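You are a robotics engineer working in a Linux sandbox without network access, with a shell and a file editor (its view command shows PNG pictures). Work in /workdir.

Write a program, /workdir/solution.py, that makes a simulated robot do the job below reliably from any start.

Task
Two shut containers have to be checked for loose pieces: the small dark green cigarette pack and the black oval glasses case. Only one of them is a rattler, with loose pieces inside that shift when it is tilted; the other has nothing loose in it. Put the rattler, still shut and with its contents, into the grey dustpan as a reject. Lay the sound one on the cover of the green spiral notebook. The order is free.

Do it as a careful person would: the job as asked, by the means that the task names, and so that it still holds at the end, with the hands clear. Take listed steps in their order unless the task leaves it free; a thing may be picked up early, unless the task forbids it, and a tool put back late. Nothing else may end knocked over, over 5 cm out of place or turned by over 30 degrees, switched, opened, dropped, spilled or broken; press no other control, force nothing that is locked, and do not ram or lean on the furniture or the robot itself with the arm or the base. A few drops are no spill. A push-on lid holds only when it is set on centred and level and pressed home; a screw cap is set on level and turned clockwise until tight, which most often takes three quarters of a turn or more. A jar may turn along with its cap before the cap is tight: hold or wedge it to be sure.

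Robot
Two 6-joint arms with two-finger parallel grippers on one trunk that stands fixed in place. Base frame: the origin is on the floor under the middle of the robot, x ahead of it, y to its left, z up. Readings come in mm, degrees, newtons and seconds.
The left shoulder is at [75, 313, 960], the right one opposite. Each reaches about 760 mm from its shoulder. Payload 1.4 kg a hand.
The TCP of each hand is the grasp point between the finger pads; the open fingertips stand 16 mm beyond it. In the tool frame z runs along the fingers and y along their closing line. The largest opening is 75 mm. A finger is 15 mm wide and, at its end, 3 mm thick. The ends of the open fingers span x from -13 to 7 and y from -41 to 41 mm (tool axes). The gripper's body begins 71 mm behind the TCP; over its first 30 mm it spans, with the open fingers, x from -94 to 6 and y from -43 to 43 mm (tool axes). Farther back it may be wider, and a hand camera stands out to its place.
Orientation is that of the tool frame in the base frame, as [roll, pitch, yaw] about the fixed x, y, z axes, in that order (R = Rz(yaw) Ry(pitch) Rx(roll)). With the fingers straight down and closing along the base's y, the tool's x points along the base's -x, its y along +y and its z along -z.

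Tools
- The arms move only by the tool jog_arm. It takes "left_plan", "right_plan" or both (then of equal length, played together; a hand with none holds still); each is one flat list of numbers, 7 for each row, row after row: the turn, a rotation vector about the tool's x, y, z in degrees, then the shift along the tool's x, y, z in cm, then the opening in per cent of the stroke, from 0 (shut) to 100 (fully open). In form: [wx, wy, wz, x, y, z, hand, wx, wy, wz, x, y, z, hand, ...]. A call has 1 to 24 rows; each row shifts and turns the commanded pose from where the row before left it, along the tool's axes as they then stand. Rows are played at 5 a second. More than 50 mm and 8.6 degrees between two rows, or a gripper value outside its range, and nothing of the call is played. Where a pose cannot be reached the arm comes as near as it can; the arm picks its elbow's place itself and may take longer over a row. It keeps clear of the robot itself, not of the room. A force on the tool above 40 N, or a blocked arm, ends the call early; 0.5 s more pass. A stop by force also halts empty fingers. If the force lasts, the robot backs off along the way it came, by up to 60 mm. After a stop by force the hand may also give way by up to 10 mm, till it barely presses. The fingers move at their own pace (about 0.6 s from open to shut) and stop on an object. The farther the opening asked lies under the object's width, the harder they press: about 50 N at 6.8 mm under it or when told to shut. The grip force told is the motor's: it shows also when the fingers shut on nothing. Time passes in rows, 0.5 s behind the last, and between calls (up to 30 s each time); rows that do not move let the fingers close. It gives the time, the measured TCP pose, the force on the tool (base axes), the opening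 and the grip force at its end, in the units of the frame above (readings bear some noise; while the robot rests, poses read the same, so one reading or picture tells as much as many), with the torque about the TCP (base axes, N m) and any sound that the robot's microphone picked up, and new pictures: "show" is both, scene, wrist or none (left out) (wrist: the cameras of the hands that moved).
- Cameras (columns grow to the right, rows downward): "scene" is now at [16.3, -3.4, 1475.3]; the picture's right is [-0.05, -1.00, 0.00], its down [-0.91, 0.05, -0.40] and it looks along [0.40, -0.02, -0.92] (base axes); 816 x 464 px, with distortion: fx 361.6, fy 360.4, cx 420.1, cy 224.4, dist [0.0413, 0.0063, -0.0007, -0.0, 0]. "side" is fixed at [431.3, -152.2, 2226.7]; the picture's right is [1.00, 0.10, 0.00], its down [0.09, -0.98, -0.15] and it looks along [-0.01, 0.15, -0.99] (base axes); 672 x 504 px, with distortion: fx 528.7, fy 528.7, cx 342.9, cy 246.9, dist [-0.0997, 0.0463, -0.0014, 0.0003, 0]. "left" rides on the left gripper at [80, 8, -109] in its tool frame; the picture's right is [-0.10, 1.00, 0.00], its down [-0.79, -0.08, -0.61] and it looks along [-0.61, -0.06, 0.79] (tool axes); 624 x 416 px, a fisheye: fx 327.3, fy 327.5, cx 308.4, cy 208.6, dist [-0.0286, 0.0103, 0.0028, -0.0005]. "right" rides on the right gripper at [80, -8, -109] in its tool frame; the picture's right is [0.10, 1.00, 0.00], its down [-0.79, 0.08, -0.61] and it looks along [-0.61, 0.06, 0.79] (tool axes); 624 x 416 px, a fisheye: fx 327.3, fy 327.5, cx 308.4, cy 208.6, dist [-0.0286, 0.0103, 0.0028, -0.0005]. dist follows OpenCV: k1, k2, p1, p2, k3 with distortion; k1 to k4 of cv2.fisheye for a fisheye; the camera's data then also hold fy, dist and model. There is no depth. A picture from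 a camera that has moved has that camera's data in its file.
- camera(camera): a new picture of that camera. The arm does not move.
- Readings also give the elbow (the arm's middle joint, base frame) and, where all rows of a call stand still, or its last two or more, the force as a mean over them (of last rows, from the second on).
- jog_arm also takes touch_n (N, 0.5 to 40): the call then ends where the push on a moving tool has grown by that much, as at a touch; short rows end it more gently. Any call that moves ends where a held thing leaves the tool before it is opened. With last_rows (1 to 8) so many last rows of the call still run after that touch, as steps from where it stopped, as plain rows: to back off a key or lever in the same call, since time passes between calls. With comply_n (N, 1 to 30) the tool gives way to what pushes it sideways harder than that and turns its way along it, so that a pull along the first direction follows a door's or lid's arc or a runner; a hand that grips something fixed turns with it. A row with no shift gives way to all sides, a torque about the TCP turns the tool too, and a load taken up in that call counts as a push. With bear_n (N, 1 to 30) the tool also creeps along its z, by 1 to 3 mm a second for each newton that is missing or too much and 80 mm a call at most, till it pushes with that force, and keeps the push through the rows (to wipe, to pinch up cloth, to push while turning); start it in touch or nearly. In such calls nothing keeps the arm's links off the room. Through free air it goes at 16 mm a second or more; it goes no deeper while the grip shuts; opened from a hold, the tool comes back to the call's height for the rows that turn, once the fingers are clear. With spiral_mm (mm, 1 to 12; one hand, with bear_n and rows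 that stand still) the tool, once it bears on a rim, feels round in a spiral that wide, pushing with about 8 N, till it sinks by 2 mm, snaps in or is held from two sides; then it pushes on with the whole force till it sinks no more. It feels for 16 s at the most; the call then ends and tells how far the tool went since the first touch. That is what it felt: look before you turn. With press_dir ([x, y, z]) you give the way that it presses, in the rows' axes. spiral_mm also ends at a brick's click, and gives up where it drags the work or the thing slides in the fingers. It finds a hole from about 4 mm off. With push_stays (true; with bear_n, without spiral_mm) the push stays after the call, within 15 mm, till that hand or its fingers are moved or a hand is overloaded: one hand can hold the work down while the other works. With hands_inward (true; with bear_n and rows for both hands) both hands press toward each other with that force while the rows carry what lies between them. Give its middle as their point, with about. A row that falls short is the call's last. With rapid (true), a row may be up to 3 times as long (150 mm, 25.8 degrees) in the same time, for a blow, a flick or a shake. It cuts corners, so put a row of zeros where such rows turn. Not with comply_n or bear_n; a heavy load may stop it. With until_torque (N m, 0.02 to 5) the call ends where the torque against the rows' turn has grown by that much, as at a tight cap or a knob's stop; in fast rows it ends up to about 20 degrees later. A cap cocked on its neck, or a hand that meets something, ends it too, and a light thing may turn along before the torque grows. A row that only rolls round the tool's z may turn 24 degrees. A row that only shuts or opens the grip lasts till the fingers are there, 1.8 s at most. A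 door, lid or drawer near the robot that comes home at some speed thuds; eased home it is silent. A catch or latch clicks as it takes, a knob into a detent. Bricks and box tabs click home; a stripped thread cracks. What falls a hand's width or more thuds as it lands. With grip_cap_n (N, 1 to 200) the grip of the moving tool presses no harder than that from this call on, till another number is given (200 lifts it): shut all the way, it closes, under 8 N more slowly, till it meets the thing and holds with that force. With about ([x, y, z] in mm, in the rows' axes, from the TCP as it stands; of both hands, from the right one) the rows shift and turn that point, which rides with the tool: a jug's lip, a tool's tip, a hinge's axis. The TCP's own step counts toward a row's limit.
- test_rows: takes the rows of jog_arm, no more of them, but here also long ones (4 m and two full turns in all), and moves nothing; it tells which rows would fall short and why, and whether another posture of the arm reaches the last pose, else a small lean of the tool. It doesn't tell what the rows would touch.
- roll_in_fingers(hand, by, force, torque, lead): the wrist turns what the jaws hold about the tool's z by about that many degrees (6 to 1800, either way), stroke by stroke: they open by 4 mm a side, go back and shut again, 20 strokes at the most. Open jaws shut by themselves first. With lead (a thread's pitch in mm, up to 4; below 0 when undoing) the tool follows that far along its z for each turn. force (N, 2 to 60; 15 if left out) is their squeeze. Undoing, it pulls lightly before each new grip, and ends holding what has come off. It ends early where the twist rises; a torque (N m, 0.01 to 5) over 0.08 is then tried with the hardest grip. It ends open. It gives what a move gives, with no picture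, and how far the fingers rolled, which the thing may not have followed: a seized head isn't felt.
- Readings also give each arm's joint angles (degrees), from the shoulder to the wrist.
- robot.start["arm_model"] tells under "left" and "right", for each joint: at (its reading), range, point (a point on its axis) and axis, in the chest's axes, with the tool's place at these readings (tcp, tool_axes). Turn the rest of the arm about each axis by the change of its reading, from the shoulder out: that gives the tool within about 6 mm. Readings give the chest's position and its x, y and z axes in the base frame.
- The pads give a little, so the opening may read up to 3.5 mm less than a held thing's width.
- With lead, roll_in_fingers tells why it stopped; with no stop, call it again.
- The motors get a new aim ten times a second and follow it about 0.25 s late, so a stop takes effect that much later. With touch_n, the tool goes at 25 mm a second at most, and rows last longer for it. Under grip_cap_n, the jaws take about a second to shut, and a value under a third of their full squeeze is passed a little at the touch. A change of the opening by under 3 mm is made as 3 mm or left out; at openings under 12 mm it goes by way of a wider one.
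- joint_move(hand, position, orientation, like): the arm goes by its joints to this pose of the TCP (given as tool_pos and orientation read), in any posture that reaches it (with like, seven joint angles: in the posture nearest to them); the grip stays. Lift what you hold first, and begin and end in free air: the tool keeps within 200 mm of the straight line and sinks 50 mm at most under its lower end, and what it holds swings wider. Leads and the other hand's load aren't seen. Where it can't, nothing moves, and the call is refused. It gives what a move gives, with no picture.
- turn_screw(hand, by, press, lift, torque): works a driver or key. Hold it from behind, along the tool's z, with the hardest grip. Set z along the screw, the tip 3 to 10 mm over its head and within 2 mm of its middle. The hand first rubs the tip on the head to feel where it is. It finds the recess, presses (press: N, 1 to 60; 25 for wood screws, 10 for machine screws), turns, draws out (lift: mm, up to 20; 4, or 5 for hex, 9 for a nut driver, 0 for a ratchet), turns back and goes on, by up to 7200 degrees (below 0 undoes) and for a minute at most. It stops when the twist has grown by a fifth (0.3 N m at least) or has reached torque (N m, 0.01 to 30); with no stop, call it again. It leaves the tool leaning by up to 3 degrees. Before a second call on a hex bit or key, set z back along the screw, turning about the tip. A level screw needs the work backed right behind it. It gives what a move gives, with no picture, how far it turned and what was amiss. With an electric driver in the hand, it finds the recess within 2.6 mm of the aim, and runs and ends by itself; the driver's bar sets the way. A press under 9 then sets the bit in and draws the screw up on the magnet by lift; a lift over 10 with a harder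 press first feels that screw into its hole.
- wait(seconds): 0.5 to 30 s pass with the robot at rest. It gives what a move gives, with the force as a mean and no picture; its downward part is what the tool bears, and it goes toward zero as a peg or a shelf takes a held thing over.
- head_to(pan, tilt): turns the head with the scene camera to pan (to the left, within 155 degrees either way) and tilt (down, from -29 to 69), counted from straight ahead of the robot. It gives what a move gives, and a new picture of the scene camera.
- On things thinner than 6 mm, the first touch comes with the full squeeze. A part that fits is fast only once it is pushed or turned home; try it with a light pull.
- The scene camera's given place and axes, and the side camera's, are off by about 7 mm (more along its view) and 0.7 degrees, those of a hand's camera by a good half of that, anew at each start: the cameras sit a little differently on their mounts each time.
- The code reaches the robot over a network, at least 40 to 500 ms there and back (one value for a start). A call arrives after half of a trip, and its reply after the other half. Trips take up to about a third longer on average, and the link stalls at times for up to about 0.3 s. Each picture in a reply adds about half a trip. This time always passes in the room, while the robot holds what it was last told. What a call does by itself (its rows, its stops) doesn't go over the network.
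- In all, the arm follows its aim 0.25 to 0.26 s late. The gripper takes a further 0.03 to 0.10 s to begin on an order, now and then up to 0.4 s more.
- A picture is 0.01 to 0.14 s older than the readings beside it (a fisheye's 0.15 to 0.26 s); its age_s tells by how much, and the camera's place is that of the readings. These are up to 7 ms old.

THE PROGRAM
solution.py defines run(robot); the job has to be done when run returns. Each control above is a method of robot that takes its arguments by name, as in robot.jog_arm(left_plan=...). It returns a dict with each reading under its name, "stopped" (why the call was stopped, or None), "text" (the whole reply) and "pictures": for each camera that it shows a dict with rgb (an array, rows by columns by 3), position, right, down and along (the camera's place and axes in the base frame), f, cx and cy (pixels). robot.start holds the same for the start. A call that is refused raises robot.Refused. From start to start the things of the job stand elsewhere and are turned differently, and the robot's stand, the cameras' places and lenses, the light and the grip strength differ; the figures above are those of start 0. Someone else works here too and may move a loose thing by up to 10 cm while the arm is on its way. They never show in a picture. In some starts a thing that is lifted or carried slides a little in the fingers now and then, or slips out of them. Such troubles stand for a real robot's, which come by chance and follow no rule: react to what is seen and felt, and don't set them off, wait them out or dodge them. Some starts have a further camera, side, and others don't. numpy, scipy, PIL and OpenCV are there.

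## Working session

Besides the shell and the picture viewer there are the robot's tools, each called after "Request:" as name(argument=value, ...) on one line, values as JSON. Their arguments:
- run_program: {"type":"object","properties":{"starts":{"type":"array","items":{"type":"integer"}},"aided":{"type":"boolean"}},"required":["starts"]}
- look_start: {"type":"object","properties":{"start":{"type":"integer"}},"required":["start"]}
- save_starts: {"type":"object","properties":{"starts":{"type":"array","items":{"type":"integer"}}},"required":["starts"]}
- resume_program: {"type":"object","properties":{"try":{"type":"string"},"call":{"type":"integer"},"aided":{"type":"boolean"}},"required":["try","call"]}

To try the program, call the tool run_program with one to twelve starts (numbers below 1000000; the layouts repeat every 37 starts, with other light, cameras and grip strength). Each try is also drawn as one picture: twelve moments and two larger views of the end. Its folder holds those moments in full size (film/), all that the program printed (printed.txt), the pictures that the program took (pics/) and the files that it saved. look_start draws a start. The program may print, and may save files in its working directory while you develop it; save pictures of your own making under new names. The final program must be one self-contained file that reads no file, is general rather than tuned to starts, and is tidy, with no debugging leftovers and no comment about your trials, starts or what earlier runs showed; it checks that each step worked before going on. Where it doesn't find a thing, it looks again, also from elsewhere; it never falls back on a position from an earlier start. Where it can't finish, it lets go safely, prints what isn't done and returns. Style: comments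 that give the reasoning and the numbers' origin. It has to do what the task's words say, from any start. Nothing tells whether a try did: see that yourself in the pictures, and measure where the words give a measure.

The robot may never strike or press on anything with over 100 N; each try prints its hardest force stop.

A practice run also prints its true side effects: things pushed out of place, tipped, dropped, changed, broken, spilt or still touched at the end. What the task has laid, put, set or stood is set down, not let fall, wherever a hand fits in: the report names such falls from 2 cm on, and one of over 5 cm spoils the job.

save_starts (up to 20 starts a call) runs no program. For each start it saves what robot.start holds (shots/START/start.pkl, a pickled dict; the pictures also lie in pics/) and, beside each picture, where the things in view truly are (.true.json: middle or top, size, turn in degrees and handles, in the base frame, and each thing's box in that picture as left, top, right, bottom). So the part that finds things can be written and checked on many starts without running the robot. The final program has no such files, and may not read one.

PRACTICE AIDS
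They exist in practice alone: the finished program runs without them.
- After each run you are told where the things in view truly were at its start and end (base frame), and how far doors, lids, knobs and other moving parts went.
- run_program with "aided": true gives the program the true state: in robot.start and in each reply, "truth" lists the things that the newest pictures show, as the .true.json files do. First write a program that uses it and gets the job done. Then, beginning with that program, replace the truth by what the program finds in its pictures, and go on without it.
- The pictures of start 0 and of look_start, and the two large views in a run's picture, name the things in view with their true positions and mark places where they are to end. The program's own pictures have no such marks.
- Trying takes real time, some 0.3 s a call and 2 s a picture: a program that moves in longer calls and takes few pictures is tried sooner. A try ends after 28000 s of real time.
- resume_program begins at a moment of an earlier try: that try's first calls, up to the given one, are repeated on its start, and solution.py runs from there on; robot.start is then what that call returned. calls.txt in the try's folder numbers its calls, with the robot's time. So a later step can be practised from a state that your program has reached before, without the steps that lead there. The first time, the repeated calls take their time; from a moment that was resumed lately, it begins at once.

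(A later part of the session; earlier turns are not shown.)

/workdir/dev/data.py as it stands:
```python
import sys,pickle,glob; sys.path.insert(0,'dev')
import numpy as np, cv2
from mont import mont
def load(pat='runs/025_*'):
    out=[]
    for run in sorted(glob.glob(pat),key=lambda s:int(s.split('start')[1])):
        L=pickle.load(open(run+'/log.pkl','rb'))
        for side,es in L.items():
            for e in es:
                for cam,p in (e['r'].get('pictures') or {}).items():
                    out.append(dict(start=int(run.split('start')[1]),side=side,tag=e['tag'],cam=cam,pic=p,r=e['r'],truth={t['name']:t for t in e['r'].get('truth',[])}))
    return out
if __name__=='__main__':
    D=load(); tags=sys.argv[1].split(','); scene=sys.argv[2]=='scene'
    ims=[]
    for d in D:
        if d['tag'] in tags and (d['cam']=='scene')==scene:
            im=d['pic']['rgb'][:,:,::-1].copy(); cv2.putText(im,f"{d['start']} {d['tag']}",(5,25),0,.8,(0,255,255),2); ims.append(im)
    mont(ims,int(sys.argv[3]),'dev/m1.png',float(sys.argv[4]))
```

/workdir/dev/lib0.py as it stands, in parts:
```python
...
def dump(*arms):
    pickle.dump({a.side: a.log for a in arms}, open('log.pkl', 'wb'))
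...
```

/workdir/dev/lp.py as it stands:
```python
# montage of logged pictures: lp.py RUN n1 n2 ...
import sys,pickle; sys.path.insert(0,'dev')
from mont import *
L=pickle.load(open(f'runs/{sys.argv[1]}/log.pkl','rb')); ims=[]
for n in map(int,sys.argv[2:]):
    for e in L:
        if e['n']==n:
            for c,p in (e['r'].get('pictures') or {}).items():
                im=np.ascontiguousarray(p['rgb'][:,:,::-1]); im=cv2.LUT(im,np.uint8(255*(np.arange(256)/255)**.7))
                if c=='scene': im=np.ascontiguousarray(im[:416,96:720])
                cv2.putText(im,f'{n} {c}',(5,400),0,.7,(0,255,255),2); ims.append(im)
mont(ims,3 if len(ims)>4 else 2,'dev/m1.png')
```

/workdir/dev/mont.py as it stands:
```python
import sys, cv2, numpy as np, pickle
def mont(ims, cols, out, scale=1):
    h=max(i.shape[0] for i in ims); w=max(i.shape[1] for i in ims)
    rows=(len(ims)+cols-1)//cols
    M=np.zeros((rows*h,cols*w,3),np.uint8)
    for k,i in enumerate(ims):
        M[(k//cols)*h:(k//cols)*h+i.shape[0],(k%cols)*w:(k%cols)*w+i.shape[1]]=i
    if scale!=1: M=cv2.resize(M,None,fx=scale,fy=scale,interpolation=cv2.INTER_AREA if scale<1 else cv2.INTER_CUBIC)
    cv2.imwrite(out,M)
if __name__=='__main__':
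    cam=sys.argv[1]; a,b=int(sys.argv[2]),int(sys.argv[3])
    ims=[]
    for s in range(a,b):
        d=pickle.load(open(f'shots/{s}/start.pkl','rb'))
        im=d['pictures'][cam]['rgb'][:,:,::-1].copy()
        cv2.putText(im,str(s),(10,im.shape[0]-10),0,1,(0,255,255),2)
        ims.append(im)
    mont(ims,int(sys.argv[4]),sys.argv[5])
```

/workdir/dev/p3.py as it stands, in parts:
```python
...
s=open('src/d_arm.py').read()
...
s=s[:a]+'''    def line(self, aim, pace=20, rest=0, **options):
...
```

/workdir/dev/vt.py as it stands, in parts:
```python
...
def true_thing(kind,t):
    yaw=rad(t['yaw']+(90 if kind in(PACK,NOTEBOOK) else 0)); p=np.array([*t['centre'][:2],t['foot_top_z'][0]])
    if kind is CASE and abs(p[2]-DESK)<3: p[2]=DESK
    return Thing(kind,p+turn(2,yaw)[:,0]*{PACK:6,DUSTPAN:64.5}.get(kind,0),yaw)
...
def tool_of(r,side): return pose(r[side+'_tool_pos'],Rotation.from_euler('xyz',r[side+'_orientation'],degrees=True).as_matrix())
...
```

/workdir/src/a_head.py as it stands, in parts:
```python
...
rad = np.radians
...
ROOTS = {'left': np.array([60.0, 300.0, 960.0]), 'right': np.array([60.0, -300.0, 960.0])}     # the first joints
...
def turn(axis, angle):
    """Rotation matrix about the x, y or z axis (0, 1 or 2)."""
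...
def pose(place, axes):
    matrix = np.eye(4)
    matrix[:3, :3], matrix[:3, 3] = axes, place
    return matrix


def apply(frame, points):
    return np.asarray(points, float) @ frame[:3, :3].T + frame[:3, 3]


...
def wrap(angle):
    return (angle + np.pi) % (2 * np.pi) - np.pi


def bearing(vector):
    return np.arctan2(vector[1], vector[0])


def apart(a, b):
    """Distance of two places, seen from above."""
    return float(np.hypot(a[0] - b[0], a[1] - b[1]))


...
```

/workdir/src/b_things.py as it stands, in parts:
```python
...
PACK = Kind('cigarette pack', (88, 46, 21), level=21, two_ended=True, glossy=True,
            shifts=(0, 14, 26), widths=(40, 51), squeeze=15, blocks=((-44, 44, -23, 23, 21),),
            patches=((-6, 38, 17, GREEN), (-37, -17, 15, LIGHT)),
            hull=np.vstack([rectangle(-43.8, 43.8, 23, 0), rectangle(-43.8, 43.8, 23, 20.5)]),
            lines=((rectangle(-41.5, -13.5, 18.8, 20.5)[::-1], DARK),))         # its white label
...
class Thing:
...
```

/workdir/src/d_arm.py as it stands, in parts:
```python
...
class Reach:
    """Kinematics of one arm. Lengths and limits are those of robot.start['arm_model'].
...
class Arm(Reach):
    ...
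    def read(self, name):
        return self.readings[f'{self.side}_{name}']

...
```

```bash
cd /workdir; cat dev/e15.py dev/e16.py dev/e17.py | cut -c1-220; cat dev/e19.py dev/e20.py | cut -c1-200; cat dev/vt.py | head -30
```

```text
def tool_of(r,side): return pose(r[side+'_tool_pos'],Rotation.from_euler('xyz',r[side+'_orientation'],degrees=True).as_matrix())
def run(robot):
    L, R = Arm(robot, 'left'), Arm(robot, 'right')
    go = dict(mm=70, deg=14, rapid=True)
    def tp(tag):
        T=things(L.r); c=T.get('cigarette pack'); say('PACK',tag,c and (c['centre'],c['yaw'],c['tilt']), 'tip', np.round(apply(L.pose,TIP)))
    TIP=np.array([1.5,0,17])
    try:
        L.swing(L.fk(np.radians([20,10,88,80,0,0])), hold=1, show='wrist', tag='first', **go)
        m,q=fit_mount(View(L.r['pictures']['left']),L.pose); say('mount',m,q)
        L.r = robot.head_to(pan=15, tilt=55); T = {**things(robot.start),**things(L.r)}
        c = T['cigarette pack']; a = np.radians(c['yaw'] + 90); p = np.array(c['centre'], float) + 6 * np.array([np.cos(a), np.sin(a), 0]); p[2]=DESK
        th=Thing(PACK,p,a); tilt=np.eye(3)
        L.grip=0
        def press_pose(pt, least=0):
            h=bearing(pt-L.root)
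            for l in range(least, 64, 1):
                Rm = tilt.T@grip_rot(h, np.radians(l)) @ rz(np.pi / 2 * (1 if p[1] > 330 else -1))
                D = pose(pt - Rm @ TIP, Rm)
                if fine(L, D) and L.ik(D)[2]>np.radians(42): break
            return pull_in(L,D),l
        def look():
            v=View(L.r['pictures']['left']); v.place=v.place-L.pose[:3,:3]@m; hide_hand(v,L.pose,L.get('width'))
            s=find_from_hand(v,th,L.pose[:3,3]); say('fit',s.thing.place.round(),np.degrees(s.thing.yaw).round(),'q%.2f s%.2f'%(s.quality,s.seen),Rotation.from_matrix(s.tilt).as_rotvec(degrees=True).round(1)); return s
        D,l=press_pose(th.place+[0,0,21+60]); L.swing(D,hold=2,show='wrist',tag='hi%d'%l,**go); s=look(); th=s.thing; tilt=s.tilt; tp('hi')
        D,l=press_pose(th.place+[0,0,21]); D=shifted(D,[0,0,18]); L.swing(D,tag='lo%d'%l); L.settle(D,n=1,show='wrist'); 
        if 'left' not in (L.r.get('pictures') or {}): L.play([L.cmd],show='wrist')
        s=look(); th=s.thing; tp('lo')
        down=lambda: [float(v) for v in L.cmd[:3,:3].T@[0,0,-1]]
        L.play([L.cmd]*10,bear_n=FORCE,press_dir=down(),show='wrist',tag='bear'); tp('bear')
        L.cmd=L.pose
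        pt=apply(L.pose,TIP); d=(L.root-pt)*[1,1,0]; r=np.linalg.norm(d); d/=r
        for k in range(3):
            A=L.cmd; Rm=A[:3,:3]
            L.line(shifted(A,d*40),mm=8,bear_n=FORCE,press_dir=down(),show='wrist',tag='drag'); tp('drag')
        L.cmd=L.pose
        L.line(shifted(L.cmd,[0,0,50]),show='wrist',tag='up'); tp('up')
    finally:
        dump(L, R)
FORCE=4
def run(robot):
    L, R = Arm(robot, 'left'), Arm(robot, 'right')
    go = dict(mm=70, deg=14, rapid=True)
    def tp(tag,TIP):
        T=things(L.r); c=T.get('cigarette pack'); say('PACK',tag,c and (c['centre'],c['yaw'],c['tilt']), 'tip', np.round(apply(L.pose,TIP)))
    try:
        L.swing(L.fk(np.radians([20,10,88,80,0,0])), hold=1, show='wrist', tag='first', **go)
        m,q=fit_mount(View(L.r['pictures']['left']),L.pose); say('mount',m,q)
        L.r = robot.head_to(pan=15, tilt=55); T = {**things(robot.start),**things(L.r)}
        c = T['cigarette pack']; a = np.radians(c['yaw'] + 90); p = np.array(c['centre'], float) + 6 * np.array([np.cos(a), np.sin(a), 0]); p[2]=DESK
        th=Thing(PACK,p,a); tilt=np.eye(3)
        def look():
            v=View(L.r['pictures']['left']); v.place=v.place-L.pose[:3,:3]@m; hide_hand(v,L.pose,L.get('width'))
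            s=find_from_hand(v,th,L.pose[:3,3]); say('fit',s.thing.place.round(),np.degrees(s.thing.yaw).round(),'q%.2f s%.2f'%(s.quality,s.seen),Rotation.from_matrix(s.tilt).as_rotvec(degrees=True).round(1)); return s
        for name,grip,lean,roll,TIP in (('b',0,45,0,[5,0,17]),('d',100,45,14,None),('c',0,55,45,[5,1.5,17]),('a',0,15,0,[3,0,17])):
            L.grip=grip
            Rm=lambda: tilt.T@grip_rot(bearing(th.place-L.root), np.radians(lean)) @ rz(np.radians(roll))
            if TIP is None: TIP=max([[5,38,17],[5,-38,17]],key=lambda t:(Rm()@t)[2])
            out=-(L.root-th.place)*[1,1,0]; out/=np.linalg.norm(out)
            at=lambda h: pull_in(L,pose(th.place+out*15+[0,0,21+h]-Rm()@TIP,Rm()))
            say('==',name)
            L.swing(at(45),hold=2,show='wrist',tag='hi',**go); s=look(); th=s.thing; tilt=s.tilt
            L.line(at(0),tag='lo'); tp('lo',TIP)
            L.line(shifted(L.cmd,[0,0,-25]),mm=10,show='wrist',tag='press'); tp('press',TIP)
            L.line(shifted(L.cmd,-out*45),mm=8,show='wrist',tag='drag'); tp('drag',TIP)
            L.line(shifted(L.cmd,[0,0,70]),tag='up')
        # camera height: lower it onto the round top at lean 70
        L.grip=0
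        P=th.place*[1,1,0]+[70,110,DESK]; Rm=tilt.T@grip_rot(bearing(P-L.root),np.radians(70))
        L.swing(pose(P+[0,0,100],Rm),hold=1,show='both',tag='cam',**go); say('desk z by fit',th.place[2])
        for k in range(7):
            L.line(shifted(L.cmd,[0,0,-10]),mm=5,tag='cam'); say('camera centre',apply(L.pose,[80,8,-109]).round(1),L.get('orientation'))
        L.line(shifted(L.cmd,[0,0,70]),tag='up',show='both')
    finally:
        dump(L, R)
def run(robot):
    L, R = Arm(robot, 'left'), Arm(robot, 'right'); K=Reach('left')
    K.LOW=K.LOW.copy(); K.LOW[2]=rad(20)
    go = dict(mm=70, deg=14, rapid=True)
    TIP=np.array([2,0,17.])
    def tp(tag):
        T=things(L.r); c=T.get('cigarette pack'); say('PACK',tag,c and (c['centre'],c['yaw'],c['tilt']), 'tip', np.round(apply(L.pose,TIP)),'r %.0f'%apart(apply(L.pose,TIP),L.root),'elbow %.0f'%np.degrees(L.q[2]))
    try:
        L.swing(L.fk(np.radians([20,10,88,80,0,0])), hold=1, show='wrist', tag='first', **go)
        m,q=fit_mount(View(L.r['pictures']['left']),L.pose); say('mount',m,q)
        L.r = robot.head_to(pan=15, tilt=55); T = {**things(robot.start),**things(L.r)}
        c = T['cigarette pack']; a = np.radians(c['yaw'] + 90); p = np.array(c['centre'], float) + 6 * np.array([np.cos(a), np.sin(a), 0]); p[2]=DESK
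        th=Thing(PACK,p,a); tilt=np.eye(3)
        def look():
            v=View(L.r['pictures']['left']); v.place=v.place-L.pose[:3,:3]@m; hide_hand(v,L.pose,L.get('width'))
            s=find_from_hand(v,th,L.pose[:3,3]); say('fit',s.thing.place.round(),np.degrees(s.thing.yaw).round(),'q%.2f s%.2f'%(s.quality,s.seen),Rotation.from_matrix(s.tilt).as_rotvec(degrees=True).round(1)); return s
        L.grip=0
        sweep=abs(wrap(2*(a-bearing(p-L.root))))<1
        def at(pt,lean,roll):
            Rm=tilt.T@grip_rot(bearing(pt-L.root), np.radians(lean)) @ rz(np.radians(roll)); return K.within_reach(pose(pt-Rm@TIP,Rm))
        for lean in ((64,62,55) if sweep else (65,61,56,48)):
            say('==',lean); out=-K.inward(th.place); side=np.cross(UP,out)
            roll=90
            L.swing(at(th.place+[0,0,70],lean,roll),hold=2,show='wrist',tag='hi',**go); s=look(); th=s.thing; tilt=s.tilt; tp('hi')
            if sweep:
                C=apply(th.frame,rectangle(-44,44,23,0))-th.place
                pt=th.place+out*25+side*((C@side).min()-22)
                L.line(at(pt+[0,0,45],lean,roll),tag='over')
                G=at(pt+[0,0,9],lean,roll); L.line(G,tag='lo'); L.line(shifted(L.cmd,[0,0,G[2,3]-L.pose[2,3]]),show='wrist',tag='lo2'); tp('lo')
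                L.line(shifted(L.cmd,side*20),mm=8,show='wrist',tag='side'); tp('side')
                for k in range(2):
                    L.line(shifted(L.cmd,side*25-out*18),mm=8,show='wrist',tag='sweep'); tp('sweep')
                L.line(shifted(L.cmd,-side*12),tag='off')
            else:
                pt=th.place+out*(23+14)
                L.line(at(pt+[0,0,40],lean,roll),tag='over')
                L.line(at(pt+[0,0,0],lean,roll),mm=10,show='wrist',tag='lo'); tp('lo')
                L.line(shifted(L.cmd,-out*40),mm=8,show='wrist',tag='pull'); tp('pull')
            L.line(shifted(L.cmd,[0,0,60]),tag='up')
    finally:
        dump(L, R)


def run(robot):
    robot=_Robot(robot)
    try:
        J=Job(robot); arm=J.arms[0]; J.survey(); out=[]
        # pack on its side, then on its back
        t,oth=J.seen_by(arm,PACK)
        while not holds_on(arm,t,oth): pull_in(arm,t,oth); J.survey(); t,oth=J.seen_by(arm,PACK)
        g=min(holds_on(arm,t,oth),key=lambda x:x[0])[1]
        pick_up(arm,t,g)
        place=max(J.spots,key=lambda s:s[1]-apart(s[0],[430,280])/3)[0]+arm.offset
        arm.swing(pose(place+110*UP,facing(0,rad(15))))
        T=pose(place+60*UP,turn(0,rad(65))@facing(0,rad(15))); arm.swing(T); arm.load=None; arm.line(shifted(T,-17*UP)); arm.opening=75; arm.play([arm.aim]*3,show=True); arm.rise(80)
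        def looks():
            p=np.array(_tr(PACK.name)['centre']); p[2]=DESK
            for d,l in ((110,10),(50,10),(60,35)):
                ax=facing(0,rad(l)); arm.swing(pose(p+30*UP-d*ax[:,2],ax),rest=1,show=True)
            arm.park(); robot.head_to(pan=5,tilt=55); return p
        p=looks()
        ax=facing(0,rad(10)); arm.swing(pose(p+120*UP,ax)); arm.move(pose(p+48*UP,ax),pace=10)
        arm.line(shifted(arm.aim,[0,55,0]),pace=8); arm.rise(80); looks()
        # reach
        for el,lean,yaw in ((36,66,13),(33,68,13),(30,68,13)):
            for roll in (90,-90):
                arm.opening=0; Reach.LOW[2]=rad(el); best=None
                for r in np.arange(780,700,-1.):
                    tip=arm.root*[1,1,0]+[r,0,DESK+40]
                    for s in (1,-1):
                        ax=facing(rad(s*yaw),rad(lean),rad(roll)); T=pose(tip-ax@TIP,ax)
                        if best is None and arm.slack(T)>0: best=T; _say('reach',el,lean,yaw*s,roll,r)
                arm.swing(shifted(best,[-40,0,40])); arm.line(best,pace=10,show=True); arm.line(shifted(best,[-3,25,0]),pace=8); arm.line(shifted(best,[-40,40,0]),pace=8); arm.rise(50)
    except Trouble as e: _say('TROUBLE',e)
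    finally: _pickle.dump(_LOG, open('log.pkl', 'wb'))


def run(robot):
    robot=_Robot(robot); rng=np.random.default_rng(int(robot.start['left_tool_pos'][0]*10))
    try:
        J=Job(robot); arm=J.arms[0]; J.survey()
        t,oth=J.seen_by(arm,PACK)
        while not holds_on(arm,t,oth): pull_in(arm,t,oth,J.chance); J.survey(); t,oth=J.seen_by(arm,PACK)
        for k,(pitch,roll) in enumerate(((60,0),(0,85),(-60,20),(60,-25))):
            pick_up(arm,t,min(holds_on(arm,t,oth),key=lambda x:x[0])[1])
            if k==0:
                T=pose([330,150,1130],facing(rad(-60),rad(100),rad(100))); _say('slack',arm.slack(T))
                if arm.slack(T)>0: arm.swing(pose([400,250,1000],facing(0,rad(30))),T); robot.head_to(pan=25,tilt=45); arm.swing(pose([400,250,1000],facing(0,rad(30))))
            spot=np.array([500,430,0.])
            for h in range(0,360,15):
                ax=turn(2,rad(h))@turn(0,rad(roll))@arm.grip[:3,:3]@turn(1,rad(pitch))
                T=pose([*spot[:2],DESK+75-(apply(np.eye(4),OPEN_HAND)@ax[2]).min()],ax)
                if arm.slack(T)>0: break
            else: _say('no pose'); T=pose([*spot[:2],DESK+150],facing(0,rad(20)))
            arm.swing(pose([*spot[:2],DESK+160],facing(0,rad(20))),T); arm.load=None; arm.opening=75; arm.play([arm.aim]*4); arm.rise(40)
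            arm.park(); robot.head_to(pan=5,tilt=55); tr=_tr(PACK.name); _say('DROP',pitch,roll,tr); p=np.array(tr['centre']); p[2]=DESK
            if tr['centre'][2]<740: break
            ax=facing(bearing(p-arm.root),rad(20)); arm.swing(pose(p+arm.offset+30*UP-80*ax[:,2],ax),rest=1,show=True)
            if 30<tr['tilt']<150: break
            t=look_at(arm,Thing(replace(PACK,lines=(),patches=((-30,30,17,GREEN),)),p+arm.offset,rad(tr['yaw']+90)))[0]; t=replace(t,kind=PACK)
    except Trouble as e: _say('TROUBLE',e)
    finally: _pickle.dump(_LOG, open('log.pkl', 'wb'))
import sys,pickle,json,glob,time; sys.path.insert(0,'dev')
exec(''.join(open(f).read() for f in sorted(glob.glob('src/[a-c]_*.py'))))
from data import load; from mont import mont
KINDS=[PACK,CASE,NOTEBOOK,DUSTPAN]
def true_thing(kind,t):
    yaw=rad(t['yaw']+(90 if kind in(PACK,NOTEBOOK) else 0)); p=np.array([*t['centre'][:2],t['foot_top_z'][0]])
    if kind is CASE and abs(p[2]-DESK)<3: p[2]=DESK
    return Thing(kind,p+turn(2,yaw)[:,0]*{PACK:6,DUSTPAN:64.5}.get(kind,0),yaw)
def draw(im,view,s,pivot=None,col=(0,255,255),k=1,off=(0,0)):
    F=s.thing.frame if pivot is None else pose(pivot-s.tilt.T@pivot,s.tilt.T)@s.thing.frame
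    a,b,_=edges_of(s.thing.kind,apply(np.linalg.inv(F),view.place),80)
    for u in (view.pixels(apply(F,a))-off+.5)*k: cv2.circle(im,(int(u[0]),int(u[1])),1,col,-1)
def err(a,b):
    dy=wrap(a.yaw-b.yaw) if a.kind.two_ended else wrap(2*(a.yaw-b.yaw))/2
    return np.r_[a.place-b.place,np.degrees(dy)]
def scenes():
    out=[(f"s{d['start']}",d['pic'],d['truth']) for d in load() if d['tag']=='survey']
    for n in range(37):
        d=pickle.load(open(f'shots/{n}/start.pkl','rb'))['pictures']['scene']
        out.append((str(n),d,{x['name']:x for x in json.load(open(f'shots/{n}/pics/000_scene.true.json'))['things']}))
    return out
def tool_of(r,side): return pose(r[side+'_tool_pos'],Rotation.from_euler('xyz',r[side+'_orientation'],degrees=True).as_matrix())
def wrist_views(tags,D=None):
    D=D or load(); M={}; out=[]
    for d in D:
        if d['cam']!='scene' and d['r'][d['cam']+'_width']>73:
            m,q=fit_mount(View(d['pic']),tool_of(d['r'],d['cam'])); key=d['start'],d['cam']
            M.setdefault(key,[]).append((q,m))
    for d in D:
        if d['cam']!='scene' and d['tag'] in tags:
```

```bash
cd /workdir; export OMP_NUM_THREADS=1; cat > dev/t35.py <<'P'
# logged strokes
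import sys,glob,pickle; sys.path.insert(0,'dev')
exec(open('dev/vt.py').read()); exec(open('src/d_arm.py').read())
TIP=np.array([1.,0,17])
out=[]
for f in sorted(glob.glob('runs/0[2-9]*/log.pkl')):
    try: L=pickle.load(open(f,'rb'))
    except Exception as e: continue
    if not isinstance(L,list) or 'ph' not in L[0]: continue
    groups=[];cur=[]
    for e in L:
        if e['ph']=='pull_in': cur.append(e)
        elif cur: groups.append(cur); cur=[]
    for g in groups:
        ks=[i for i,e in enumerate(g) if e.get('sight')]
        if not ks or len(g)-ks[-1]-1<4: continue
        e=g[ks[-1]]; s=max(e['sight'],key=lambda s:s[5]); side=e['side']
        tr=lambda e:[t for t in e['r'].get('truth') or [] if t['name']==PACK.name]
        if not tr(e) or not tr(g[-1]): continue
        a,b=true_thing(PACK,tr(e)[0]),true_thing(PACK,tr(g[-1])[0])
        tools=[tool_of(x['r'],side) for x in g[ks[-1]+1:-1]]
        tools=[pose(T[:3,3],s[3]@T[:3,:3]) for T in tools]
        out.append(dict(run=f.split('/')[1],n=e['n'],place=s[1],yaw=s[2],tools=tools,a=a.place,ayaw=a.yaw,d=b.place-a.place,dyaw=wrap(b.yaw-a.yaw),root=ROOTS[side]))
pickle.dump(out,open('dev/strokes.pkl','wb'))
for o in out:
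    B=bearing(o['place']-o['root']); R=turn(2,B)
    tips=[(apply(T,TIP)-o['place'])@R for T in o['tools']]
    T=o['tools'][0]
    print(o['run'][:3]+o['run'][9:],o['n'],'r%.0f'%apart(o['place'],o['root']),'y%.0f'%np.degrees(wrap(2*(o['yaw']-B))/2),'l%.0f'%np.degrees(np.arccos(-T[2,2])),'h%.0f'%np.degrees(wrap(bearing(T[:3,2])-B)),'c%+.0f'%np.sign((T[:3,0]@R)[1]),' '.join('(%.0f %.0f %.0f)'%tuple(t) for t in (tips[0],tips[-1])),'-> %.0f %.0f %.0f°'%(*(o['d']@R)[:2],np.degrees(o['dyaw'])))
P
python dev/t35.py
```

```text
03119 5 r666 y84 l45 h-0 c-1 (38 1 9) (-40 -0 9) -> -84 17 -32°
03119 13 r587 y51 l31 h1 c-1 (50 1 6) (-6 -1 8) -> -55 9 -8°
03134 5 r745 y1 l61 h2 c-1 (0 37 8) (-27 -5 -1) -> 4 -22 19°
03134 13 r750 y21 l64 h-3 c+1 (3 -39 12) (-20 5 13) -> -34 41 11°
03134 21 r719 y28 l63 h-2 c+1 (34 -26 12) (-46 -15 -7) -> -55 25 -9°
03134 29 r663 y18 l57 h1 c-1 (65 2 14) (-21 -1 -4) -> -80 -39 30°
03134 37 r594 y52 l34 h0 c-1 (58 -2 11) (-17 -1 9) -> -75 8 2°
03318 5 r611 y60 l35 h4 c-1 (47 1 11) (-25 -0 13) -> -76 5 -6°
03321 5 r739 y-60 l60 h-6 c+1 (-1 -67 7) (-23 -28 2) -> 0 0 0°
03321 13 r739 y-62 l59 h6 c-1 (-3 66 6) (-26 25 -1) -> 5 -11 3°
03321 21 r743 y-56 l66 h-5 c+1 (4 -59 7) (-29 -19 -2) -> 0 0 0°
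03321 29 r742 y-57 l64 h-5 c+1 (2 -69 17) (-28 -23 1) -> 0 0 0°
03321 37 r745 y-57 l64 h-5 c+1 (-2 -67 4) (-28 -24 -4) -> 0 0 0°
03321 45 r744 y-58 l63 h5 c-1 (1 68 2) (-25 26 -1) -> 6 -10 1°
03321 53 r749 y-54 l63 h-4 c+1 (-9 -54 1) (-22 -11 1) -> 0 0 0°
03321 61 r749 y-56 l59 h6 c-1 (-13 63 1) (-28 20 0) -> 10 -15 6°
03325 5 r749 y23 l65 h-3 c+1 (-6 -45 15) (-12 1 16) -> -16 42 2°
03325 13 r737 y23 l65 h-3 c+1 (9 -35 13) (-22 5 11) -> -45 39 23°
03325 21 r690 y43 l62 h-1 c-1 (50 -7 17) (-24 -8 17) -> -71 9 -13°
03325 29 r621 y30 l45 h-1 c-1 (69 0 8) (-15 -3 9) -> -85 -4 1°
0354 5 r554 y-89 l26 h-4 c-1 (42 2 23) (-1 -0 9) -> -29 -2 -4°
03621 5 r740 y-61 l65 h10 c-1 (18 45 18) (-39 12 16) -> -69 -25 -13°
03621 13 r670 y-74 l45 h6 c-1 (41 -6 14) (-24 -6 8) -> -76 1 -9°
03621 21 r598 y-82 l28 h-10 c+1 (39 -3 9) (-25 4 10) -> -75 -2 8°
03634 5 r745 y-0 l63 h-9 c+1 (9 -36 11) (-35 22 -1) -> -6 38 -21°
03634 13 r742 y-23 l64 h10 c-1 (18 34 15) (-23 -21 10) -> -53 -53 -22°
03634 21 r690 y-41 l61 h-8 c+1 (58 -24 17) (-6 3 8) -> -52 44 -23°
03634 29 r647 y-66 l41 h7 c-1 (36 9 7) (-33 -0 2) -> -70 -9 -6°
03634 37 r575 y-74 l24 h12 c-1 (42 -14 6) (-28 -17 4) -> -72 -17 12°
040149 5 r713 y83 l63 h8 c-1 (39 2 16) (-33 -7 11) -> -75 -12 17°
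040149 13 r644 y-78 l39 h-6 c+1 (40 -7 13) (-23 -1 10) -> -70 -16 25°
040150 35 r712 y-36 l64 h8 c-1 (44 17 16) (-20 -11 4) -> -43 -45 21°
040150 43 r669 y-11 l56 h-9 c+1 (61 -4 14) (-0 3 11) -> -67 27 -18°
040151 7 r704 y-9 l67 h9 c-1 (50 27 16) (8 -18 2) -> -10 -57 16°
040151 15 r679 y14 l53 h-8 c+1 (40 -28 12) (-4 17 2) -> -8 51 -16°
040151 23 r687 y-9 l62 h9 c-1 (62 2 14) (1 -4 19) -> -73 -2 -4°
040151 31 r596 y-9 l34 h-8 c+1 (57 -12 8) (-10 -1 4) -> -69 19 -10°
040152 5 r549 y-89 l25 h10 c-1 (39 -5 6) (7 -15 4) -> -35 -8 5°
040155 5 r617 y82 l32 h15 c-1 (39 1 12) (-23 -6 12) -> -72 0 -5°
040156 5 r660 y-57 l42 h6 c-1 (44 4 9) (-17 -16 3) -> -63 -38 19°
040157 5 r713 y37 l69 h-9 c+1 (51 -10 25) (-12 14 16) -> -61 35 -9°
040157 13 r657 y26 l52 h8 c-1 (63 8 14) (1 -3 9) -> -65 -32 18°
041162 5 r688 y7 l60 h7 c-1 (61 2 18) (-7 -4 14) -> -73 6 -14°
041162 18 r618 y-11 l39 h-7 c+1 (58 -11 8) (-14 -0 -1) -> -75 16 -6°
041163 10 r729 y-84 l66 h12 c-1 (14 59 1) (7 -18 3) -> 6 -63 2°
041163 18 r737 y-78 l65 h11 c-1 (7 60 9) (-23 18 3) -> 8 -30 10°
041163 43 r746 y-67 l65 h12 c-1 (-3 67 9) (-2 -2 5) -> 17 -44 0°
041166 5 r605 y61 l25 h-7 c+1 (35 -13 7) (-31 3 2) -> -69 23 -8°
041167 5 r676 y84 l50 h-5 c+1 (40 0 11) (-26 9 5) -> -76 17 -13°
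041167 13 r602 y69 l28 h-9 c+1 (38 -4 5) (-30 3 3) -> -71 12 5°
041168 5 r712 y-24 l65 h9 c-1 (36 26 15) (-9 -27 0) -> -14 -58 25°
041168 13 r708 y6 l62 h-10 c+1 (38 -31 16) (-3 19 1) -> -16 61 -13°
041168 21 r689 y-13 l67 h6 c-1 (65 1 25) (1 -7 21) -> -60 -2 1°
041169 5 r740 y-61 l67 h10 c-1 (20 43 18) (-39 12 15) -> -71 -17 -18°
041169 13 r670 y-78 l46 h7 c-1 (40 7 11) (-26 -6 7) -> -77 8 -33°
041169 21 r593 y69 l26 h-10 c+1 (39 -4 13) (-29 5 5) -> -70 13 -1°
041170 5 r686 y-8 l60 h-7 c+1 (59 -6 15) (-9 2 9) -> -77 -8 16°
041171 5 r680 y-11 l61 h8 c-1 (64 7 17) (2 3 15) -> -75 -6 4°
```

```bash
cd /workdir; export OMP_NUM_THREADS=1; cat > dev/t36.py <<'P'
import sys,glob,pickle; sys.path.insert(0,'dev')
exec(open('dev/vt.py').read()); exec(open('src/d_arm.py').read())
TIP=np.array([1.,0,17]); S=pickle.load(open('dev/strokes.pkl','rb'))
C=np.array([44+23j,-44+23j,-44-23j,44-23j]); NP=np.array([1,1j,-1,-1j])
def contact(V):
    # V: finger polygon, anticlockwise, in the pack's frame
    best=(np.inf,0,0)
    for n,h in zip(NP,(44,23,44,23)):
        d=(V/n).real; k=d.argmin()
        if h-d[k]<best[0]: best=(h-d[k],V[k],-n)
    for a,b in zip(V,np.roll(V,-1)):
        m=(b-a)/abs(b-a)*-1j; d=((C-a)/m).real; k=d.argmin()
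        if -d[k]<best[0]: best=(-d[k],C[k],m)
    return best
def sim(o,mu,rho,fence,err=0):
    F=np.linalg.inv(Thing(PACK,o['place'],o['yaw']).frame)
    cx=lambda v:v[0]+1j*v[1]
    tips=[cx(apply(F,apply(T,TIP)))+err for T in o['tools']]; T=F@o['tools'][0]
    u=cx(T[:3,2]); u/=abs(u); s=np.sign((cx(T[:3,0])/u).imag)
    long=np.array([-70+5.5j,-47-41j,-3-7j,2-2j,2+5.5j]); short=np.array([-4+5.5j,-4-5.5j,2-3j,2+3j])
    poly=lambda P:(P*u if s>0 else (P.conj()*u)[::-1])
    V=poly(long); over=contact(V+tips[0])[0]>0
    if over or not fence: V=poly(short)
    p,q=0j,1+0j; last=tips[0]
    for a,b in zip(tips,tips[1:]):
        for t in np.linspace(a,b,int(abs(b-a))+2)[1:]:
            way=(t-last)/q; last=t
            d,c,n=contact((V+t-p)/q)
            if d<=0: continue
            d=min(d,3)
            lever=1j*c/rho; stick=way-lever*(way*lever.conjugate()).real/(1+abs(lever)**2)
            f=n*np.exp(1j*np.clip(np.angle(stick/n),-mu,mu)); tw=(f*lever.conjugate()).real
            am=d/max(((f+lever*tw)/n).real,0.3); p+=q*f*am; q*=np.exp(1j*tw*am/rho)
    R=np.exp(1j*(o['yaw']-bearing(o['place']-o['root'])))
    return p*R,np.angle(q),over
def truth(o): return (o['d'][0]+1j*o['d'][1])*np.exp(-1j*bearing(o['place']-o['root'])),o['dyaw']
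if __name__=='__main__':
  for fence in (0,1):
    for mu in (5,15,25,35,45):
        row=[]
        for rho in (25,32,40,50):
            E={0:[],1:[]}
            for o in S:
                p,a,over=sim(o,rad(mu),rho,fence); tp,ta=truth(o); E[int(over)].append((abs(p-tp),abs(np.degrees(a-ta))))
            row.append('side %4.1f %4.1f top %4.1f %4.1f'%(*np.mean(E[0],axis=0),*np.mean(E[1],axis=0)))
        print(fence,mu,' | '.join(row))
  print(len(E[0]),len(E[1]))
P
python dev/t36.py
```

```text
0 5 side  3.9  3.9 top 26.6 28.9 | side  3.4  2.5 top 25.1 24.6 | side  3.2  2.1 top 23.8 21.0 | side  3.2  2.4 top 22.9 18.3
0 15 side  5.2  5.7 top 27.3 28.9 | side  5.1  3.5 top 25.5 24.4 | side  5.1  2.0 top 24.0 20.9 | side  5.2  2.0 top 22.9 18.2
0 25 side  5.9  8.0 top 27.9 28.9 | side  6.1  5.3 top 26.0 24.4 | side  6.4  3.1 top 24.6 21.0 | side  6.7  2.1 top 23.4 18.2
0 35 side  6.5 10.0 top 28.2 28.7 | side  7.1  7.1 top 26.4 24.4 | side  7.7  4.5 top 25.0 21.0 | side  8.1  2.8 top 23.8 18.2
0 45 side  6.7 10.6 top 28.3 28.5 | side  7.7  8.1 top 26.5 24.4 | side  8.6  5.7 top 25.1 21.0 | side  9.3  3.7 top 23.8 18.1
1 5 side  3.3  2.3 top 26.6 28.9 | side  3.4  2.1 top 25.1 24.6 | side  3.5  2.3 top 23.8 21.0 | side  3.4  2.8 top 22.9 18.3
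1 15 side  4.2  3.8 top 27.3 28.9 | side  4.4  2.0 top 25.5 24.4 | side  4.6  1.4 top 24.0 20.9 | side  4.8  1.9 top 22.9 18.2
1 25 side  5.8  5.8 top 27.9 28.9 | side  6.3  3.5 top 26.0 24.4 | side  6.7  1.8 top 24.6 21.0 | side  7.0  1.6 top 23.4 18.2
1 35 side  6.9  8.2 top 28.2 28.7 | side  7.7  5.5 top 26.4 24.4 | side  8.2  3.2 top 25.0 21.0 | side  8.6  2.1 top 23.8 18.2
1 45 side  7.2  9.0 top 28.3 28.5 | side  8.4  6.7 top 26.5 24.4 | side  9.3  4.5 top 25.1 21.0 | side 10.1  3.2 top 23.8 18.1
12 46
```

```bash
cd /workdir; export OMP_NUM_THREADS=1; cat > dev/t37.py <<'P'
exec(open('dev/t36.py').read().split("if __name__")[0])
for o in S:
    B=bearing(o['place']-o['root']); R=turn(2,B); T=o['tools'][0]
    tips=[(apply(T,TIP)-o['place'])@R for T in o['tools']]
    tp,ta=truth(o); f=lambda p,a,*_:'(%4.0f %4.0f %4.0f)'%(p.real,p.imag,np.degrees(a))
    a=sim(o,rad(10),45,1)
    print('%-7s'%(o['run'][:3]+o['run'][9:]),'y%3.0f'%np.degrees(wrap(2*(o['yaw']-B))/2),'l%.0f'%np.degrees(np.arccos(-T[2,2])),'c%+.0f'%np.sign((T[:3,0]@R)[1]),' '.join('(%3.0f %3.0f %2.0f)'%tuple(t) for t in (tips[0],tips[-1])),'T',f(tp,ta),f(*a),f(*sim(o,rad(30),45,1)),int(a[2]))
P
python dev/t37.py
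```

```text
03119   y 84 l45 c-1 ( 38   1  9) (-40  -0  9) T ( -84   17  -32) ( -67   -3    6) ( -67   -3    6) 1
03119   y 51 l31 c-1 ( 50   1  6) ( -6  -1  8) T ( -55    9   -8) ( -31   14    8) ( -38    4    6) 1
03134   y  1 l61 c-1 (  0  37  8) (-27  -5 -1) T (   4  -22   19) (  -1  -28   14) ( -12  -31   16) 0
03134   y 21 l64 c+1 (  3 -39 12) (-20   5 13) T ( -34   41   11) ( -12   34  -16) ( -12   34  -17) 1
03134   y 28 l63 c+1 ( 34 -26 12) (-46 -15 -7) T ( -55   25   -9) ( -15   23  -14) ( -25   19  -17) 1
03134   y 18 l57 c-1 ( 65   2 14) (-21  -1 -4) T ( -80  -39   30) ( -70   -4   -8) ( -71    3   -7) 1
03134   y 52 l34 c-1 ( 58  -2 11) (-17  -1  9) T ( -75    8    2) ( -41   16    7) ( -49    3    6) 1
03318   y 60 l35 c-1 ( 47   1 11) (-25  -0 13) T ( -76    5   -6) ( -51   12    8) ( -58   -5    9) 1
03321   y-60 l60 c+1 ( -1 -67  7) (-23 -28  2) T (   0    0    0) (   0    0    0) (   0    0    0) 0
03321   y-62 l59 c-1 ( -3  66  6) (-26  25 -1) T (   5  -11    3) (   5  -14    2) (   0  -17    7) 0
03321   y-56 l66 c+1 (  4 -59  7) (-29 -19 -2) T (   0    0    0) (   0    0    0) (   0    0    0) 0
03321   y-57 l64 c+1 (  2 -69 17) (-28 -23  1) T (   0    0    0) (   0    0    0) (   0    0    0) 0
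03321   y-57 l64 c+1 ( -2 -67  4) (-28 -24 -4) T (   0    0    0) (   0    0    0) (   0    0    0) 0
03321   y-58 l63 c-1 (  1  68  2) (-25  26 -1) T (   6  -10    1) (   5  -14    1) (   1  -17    6) 0
03321   y-54 l63 c+1 ( -9 -54  1) (-22 -11  1) T (   0    0    0) (   2    2   -1) (   1    3   -1) 0
03321   y-56 l59 c-1 (-13  63  1) (-28  20  0) T (  10  -15    6) (   7  -16    3) (   3  -19    8) 0
03325   y 23 l65 c+1 ( -6 -45 15) (-12   1 16) T ( -16   42    2) (  -5   32  -12) (  -1   33  -12) 1
03325   y 23 l65 c+1 (  9 -35 13) (-22   5 11) T ( -45   39   23) ( -17   35  -15) ( -21   34  -16) 1
03325   y 43 l62 c-1 ( 50  -7 17) (-24  -8 17) T ( -71    9  -13) ( -34   23   -1) ( -45   13   -2) 1
03325   y 30 l45 c-1 ( 69   0  8) (-15  -3  9) T ( -85   -4    1) ( -68   -3    1) ( -68   -3    1) 1
0354    y-89 l26 c-1 ( 42   2 23) ( -1  -0  9) T ( -29   -2   -4) ( -28    0   -4) ( -28    0   -4) 1
03621   y-61 l65 c-1 ( 18  45 18) (-39  12 16) T ( -69  -25  -13) ( -31  -28   30) ( -31  -27   31) 1
03621   y-74 l45 c-1 ( 41  -6 14) (-24  -6  8) T ( -76    1   -9) ( -52    0  -11) ( -52    6  -13) 1
03621   y-82 l28 c+1 ( 39  -3  9) (-25   4 10) T ( -75   -2    8) ( -53    4   -5) ( -53    8   -6) 1
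03634   y -0 l63 c+1 (  9 -36 11) (-35  22 -1) T (  -6   38  -21) (  -2   40  -19) ( -17   45  -21) 1
03634   y-23 l64 c-1 ( 18  34 15) (-23 -21 10) T ( -53  -53  -22) ( -30  -50    7) ( -33  -49    7) 1
03634   y-41 l61 c+1 ( 58 -24 17) ( -6   3  8) T ( -52   44  -23) ( -52   25    7) ( -56   20    5) 1
03634   y-66 l41 c-1 ( 36   9  7) (-33  -0  2) T ( -70   -9   -6) ( -58  -13   -1) ( -61   -7   -2) 1
03634   y-74 l24 c-1 ( 42 -14  6) (-28 -17  4) T ( -72  -17   12) ( -55    2  -18) ( -55    7  -20) 1
040149  y 83 l63 c-1 ( 39   2 16) (-33  -7 11) T ( -75  -12   17) ( -61   -6    5) ( -61  -10    6) 1
040149  y-78 l39 c+1 ( 40  -7 13) (-23  -1 10) T ( -70  -16   25) ( -51    4  -11) ( -51   10  -12) 1
040150  y-36 l64 c-1 ( 44  17 16) (-20 -11  4) T ( -43  -45   21) ( -42  -31  -10) ( -54  -18  -11) 1
040150  y-11 l56 c+1 ( 61  -4 14) ( -0   3 11) T ( -67   27  -18) ( -48    5    2) ( -48    5    2) 1
040151  y -9 l67 c-1 ( 50  27 16) (  8 -18  2) T ( -10  -57   16) ( -22  -34  -25) ( -34  -27  -23) 1
040151  y 14 l53 c+1 ( 40 -28 12) ( -4  17  2) T (  -8   51  -16) ( -26   39   16) ( -40   31   16) 1
040151  y -9 l62 c-1 ( 62   2 14) (  1  -4 19) T ( -73   -2   -4) ( -49   -3    3) ( -49   -6    1) 1
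040151  y -9 l34 c+1 ( 57 -12  8) (-10  -1  4) T ( -69   19  -10) ( -57    8    1) ( -57    8    1) 1
040152  y-89 l25 c-1 ( 39  -5  6) (  7 -15  4) T ( -35   -8    5) ( -20   -3   -5) ( -20   -4   -6) 1
040155  y 82 l32 c-1 ( 39   1 12) (-23  -6 12) T ( -72    0   -5) ( -51   -2    0) ( -52   -6    1) 1
040156  y-57 l42 c-1 ( 44   4  9) (-17 -16  3) T ( -63  -38   19) ( -47  -11  -19) ( -48   -6  -19) 1
040157  y 37 l69 c+1 ( 51 -10 25) (-12  14 16) T ( -61   35   -9) ( -40   26   17) ( -48   14   17) 1
040157  y 26 l52 c-1 ( 63   8 14) (  1  -3  9) T ( -65  -32   18) ( -48   -9  -10) ( -51   -3   -7) 1
041162  y  7 l60 c-1 ( 61   2 18) ( -7  -4 14) T ( -73    6  -14) ( -55   -5   -0) ( -55   -5   -0) 1
041162  y-11 l39 c+1 ( 58 -11  8) (-14  -0 -1) T ( -75   16   -6) ( -61    6    4) ( -61    6    4) 1
041163  y-84 l66 c-1 ( 14  59  1) (  7 -18  3) T (   6  -63    2) (   9  -68    7) (  -4  -71    6) 0
041163  y-78 l65 c-1 (  7  60  9) (-23  18  3) T (   8  -30   10) (   2  -26    5) (  -6  -29   12) 0
041163  y-67 l65 c-1 ( -3  67  9) ( -2  -2  5) T (  17  -44    0) (   8  -51   -5) (   1  -54   -1) 0
041166  y 61 l25 c+1 ( 35 -13  7) (-31   3  2) T ( -69   23   -8) ( -55   18    0) ( -58   13    1) 1
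041167  y 84 l50 c+1 ( 40   0 11) (-26   9  5) T ( -76   17  -13) ( -53    7    1) ( -53    7    1) 1
041167  y 69 l28 c+1 ( 38  -4  5) (-30   3  3) T ( -71   12    5) ( -57    6    8) ( -58    2   10) 1
041168  y-24 l65 c-1 ( 36  26 15) ( -9 -27  0) T ( -14  -58   25) ( -39  -39  -20) ( -43  -35  -20) 1
041168  y  6 l62 c+1 ( 38 -31 16) ( -3  19  1) T ( -16   61  -13) ( -22   44   16) ( -37   38   16) 1
041168  y-13 l67 c-1 ( 65   1 25) (  1  -7 21) T ( -60   -2    1) ( -48    1    2) ( -50   -5   -2) 1
041169  y-61 l67 c-1 ( 20  43 18) (-39  12 15) T ( -71  -17  -18) ( -32  -27   30) ( -33  -26   31) 1
041169  y-78 l46 c-1 ( 40   7 11) (-26  -6  7) T ( -77    8  -33) ( -53   -8   -5) ( -53   -8   -5) 1
041169  y 69 l26 c+1 ( 39  -4 13) (-29   5  5) T ( -70   13   -1) ( -56    6   10) ( -56    2   11) 1
041170  y -8 l60 c+1 ( 59  -6 15) ( -9   2  9) T ( -77   -8   16) ( -57    6    1) ( -57    6    1) 1
041171  y-11 l61 c-1 ( 64   7 17) (  2   3 15) T ( -75   -6    4) ( -47   -4    9) ( -48   -9    7) 1
```

```bash
cd /workdir; export OMP_NUM_THREADS=1; python - <<'P'
exec(open('dev/t36.py').read().split("if __name__")[0])
K=Reach('left')
for o in S:
    r,rt=apart(o['place'],o['root']),apart(o['a'],o['root'])
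    if r>680:
        print(o['run'],'r %.0f true %.0f  dz %.0f  sphere %.0f true %.0f'%(r,rt,o['place'][2]-743,np.hypot(r-20,960-o['place'][2]),np.hypot(rt-20,217)))
P
python dev/lp.py 041_start163 4 5 9 17 33 38; grep -n "" runs/041_start163/trace.txt | grep -v "see notebook\|see dustpan" | sed -n '108,150p' | cut -c1-150
```

```text
031_start34 r 745 true 747  dz 20  sphere 751 true 759
031_start34 r 750 true 752  dz 20  sphere 756 true 763
031_start34 r 719 true 719  dz 20  sphere 726 true 731
033_start21 r 739 true 740  dz 6  sphere 749 true 752
033_start21 r 739 true 740  dz 9  sphere 748 true 752
033_start21 r 743 true 745  dz 11  sphere 751 true 757
033_start21 r 742 true 745  dz 8  sphere 752 true 757
033_start21 r 745 true 745  dz 14  sphere 753 true 757
033_start21 r 744 true 745  dz 9  sphere 753 true 757
033_start21 r 749 true 751  dz 8  sphere 759 true 763
033_start21 r 749 true 751  dz 8  sphere 758 true 763
033_start25 r 749 true 746  dz -0  sphere 761 true 758
033_start25 r 737 true 731  dz 3  sphere 748 true 743
033_start25 r 690 true 687  dz -1  sphere 705 true 701
036_start21 r 740 true 740  dz 10  sphere 749 true 752
036_start34 r 745 true 747  dz 18  sphere 752 true 759
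036_start34 r 742 true 742  dz 20  sphere 748 true 754
036_start34 r 690 true 691  dz 16  sphere 700 true 705
040_start149 r 713 true 717  dz 18  sphere 721 true 730
040_start150 r 712 true 709  dz 3  sphere 724 true 723
040_start151 r 704 true 685  dz -10  sphere 721 true 700
040_start151 r 687 true 672  dz -10  sphere 705 true 687
040_start157 r 713 true 714  dz 6  sphere 725 true 727
041_start162 r 688 true 688  dz 3  sphere 702 true 702
041_start163 r 729 true 708  dz -28  sphere 751 true 722
041_start163 r 737 true 717  dz -28  sphere 758 true 730
041_start163 r 746 true 726  dz -29  sphere 767 true 738
041_start168 r 712 true 705  dz -12  sphere 729 true 718
041_start168 r 708 true 694  dz -12  sphere 725 true 708
041_start168 r 689 true 679  dz -12  sphere 707 true 694
041_start169 r 740 true 740  dz 9  sphere 749 true 752
041_start170 r 686 true 686  dz 16  sphere 695 true 701
041_start171 r 680 true 680  dz 11  sphere 692 true 695
128:   see pack [771 204 701] 106  q0.29 s1.00 [-0.2 -0.7] TRUE [797 176 753] 20.0 t0
129:!! pull_in the left hand does not see the cigarette pack where it was
130:== recover
131:55 l t174.6 n4 at[781 186 844] err[-3 -2 -12] e38 F[-2 0 -2] w0.0 g45 T[797 176 753] t0  
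132:== survey
133:56 l t178.7 n17 at[142 562 992] err[-5 -5 -12] e91 F[-1 0 -4] w75.0 g0 T[797 176 753] t0  
134:   see pack [794 182 743] 110  q0.82 s1.00 [0.0 0.0] TRUE [797 176 753] 20.0 t0
135:   see case [370 242 743] 119  q0.99 s1.00 [0.0 0.0] TRUE [366 244 763] -61.0 t1
138:== pull_in pack [807 185 713] 110
139:58 l t187.8 n17 at[782 183 784] err[0 0 0] e29 F[8 -2 -2] w0.0 g42 T[797 176 753] t0  stopped in row 17 (left hand): the arm was blocked; the comm
140:!! pull_in left arm: stopped in row 17 (left hand): the arm was blocked; the commanded pose is now the measured one
141:== recover
142:59 l t189.6 n5 at[778 183 864] err[-2 -0 -4] e36 F[-7 1 -1] w0.0 g42 T[797 176 753] t0  
143:== survey
144:60 l t193.8 n17 at[143 563 990] err[-4 -5 -14] e92 F[-1 -3 -4] w74.8 g0 T[797 176 753] t0  
145:   see pack [794 182 743] 109  q0.82 s1.00 [0.0 0.0] TRUE [797 176 753] 20.0 t0
146:   see case [369 242 743] 119  q1.00 s1.00 [0.0 0.0] TRUE [366 244 763] -61.0 t1
149:== pull_in pack [807 185 713] 109
150:62 l t201.7 n17 at[786 184 811] err[2 -4 18] e36 F[0 -0 2] w0.0 g40 T[797 176 753] t0  
151:   see pack [774 204 707] 106  q0.29 s1.00 [-0.1 -0.5] TRUE [797 176 753] 20.0 t0
152:!! pull_in the left hand does not see the cigarette pack where it was
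153:== recover
154:63 l t203.4 n3 at[782 187 853] err[-3 -1 2] e41 F[-10 1 -1] w0.0 g39 T[797 176 753] t0  
155:== survey
156:64 l t207.6 n17 at[143 564 991] err[-4 -3 -13] e91 F[-1 -1 -3] w74.8 g0 T[797 176 753] t0  
157:   see pack [794 182 743] 110  q0.82 s1.00 [0.0 0.0] TRUE [797 176 753] 20.0 t0
158:   see case [370 242 743] 119  q1.00 s1.00 [0.0 0.0] TRUE [366 244 763] -61.0 t1
161:== pull_in pack [806 185 713] 110
162:66 l t215.5 n17 at[789 184 815] err[4 -4 21] e35 F[8 -3 0] w0.0 g40 T[797 176 753] t0  
163:   see pack [773 209 701] 106  q0.34 s1.00 [0.3 0.2] TRUE [797 176 753] 20.0 t0
164:!! pull_in the left hand does not see the cigarette pack where it was
165:== recover
166:67 l t217.2 n3 at[783 186 848] err[-2 -2 2] e40 F[-2 0 -2] w0.0 g41 T[797 176 753] t0  
167:== survey
168:68 l t221.3 n17 at[144 565 989] err[-2 -2 -14] e91 F[-2 -3 -4] w74.6 g0 T[797 176 753] t0  
169:   see pack [794 182 743] 110  q0.83 s1.00 [0.0 0.0] TRUE [797 176 753] 20.0 t0
170:   see case [370 242 743] 119  q1.00 s1.00 [0.0 0.0] TRUE [366 244 763] -61.0 t1
173:== pull_in pack [807 185 713] 110
174:70 l t229.6 n17 at[787 186 817] err[2 -3 24] e37 F[6 -2 1] w0.0 g45 T[797 176 753] t0  
175:   see pack [805 185 699] 109  q0.65 s1.00 [-1.9 -3.7] TRUE [797 176 753] 20.0 t0
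176:!! pull_in the fingertips reach no side of the pack
177:== recover
178:71 l t231.5 n3 at[784 188 844] err[-1 -1 -0] e38 F[10 -4 -4] w0.0 g45 T[797 176 753] t0  
```

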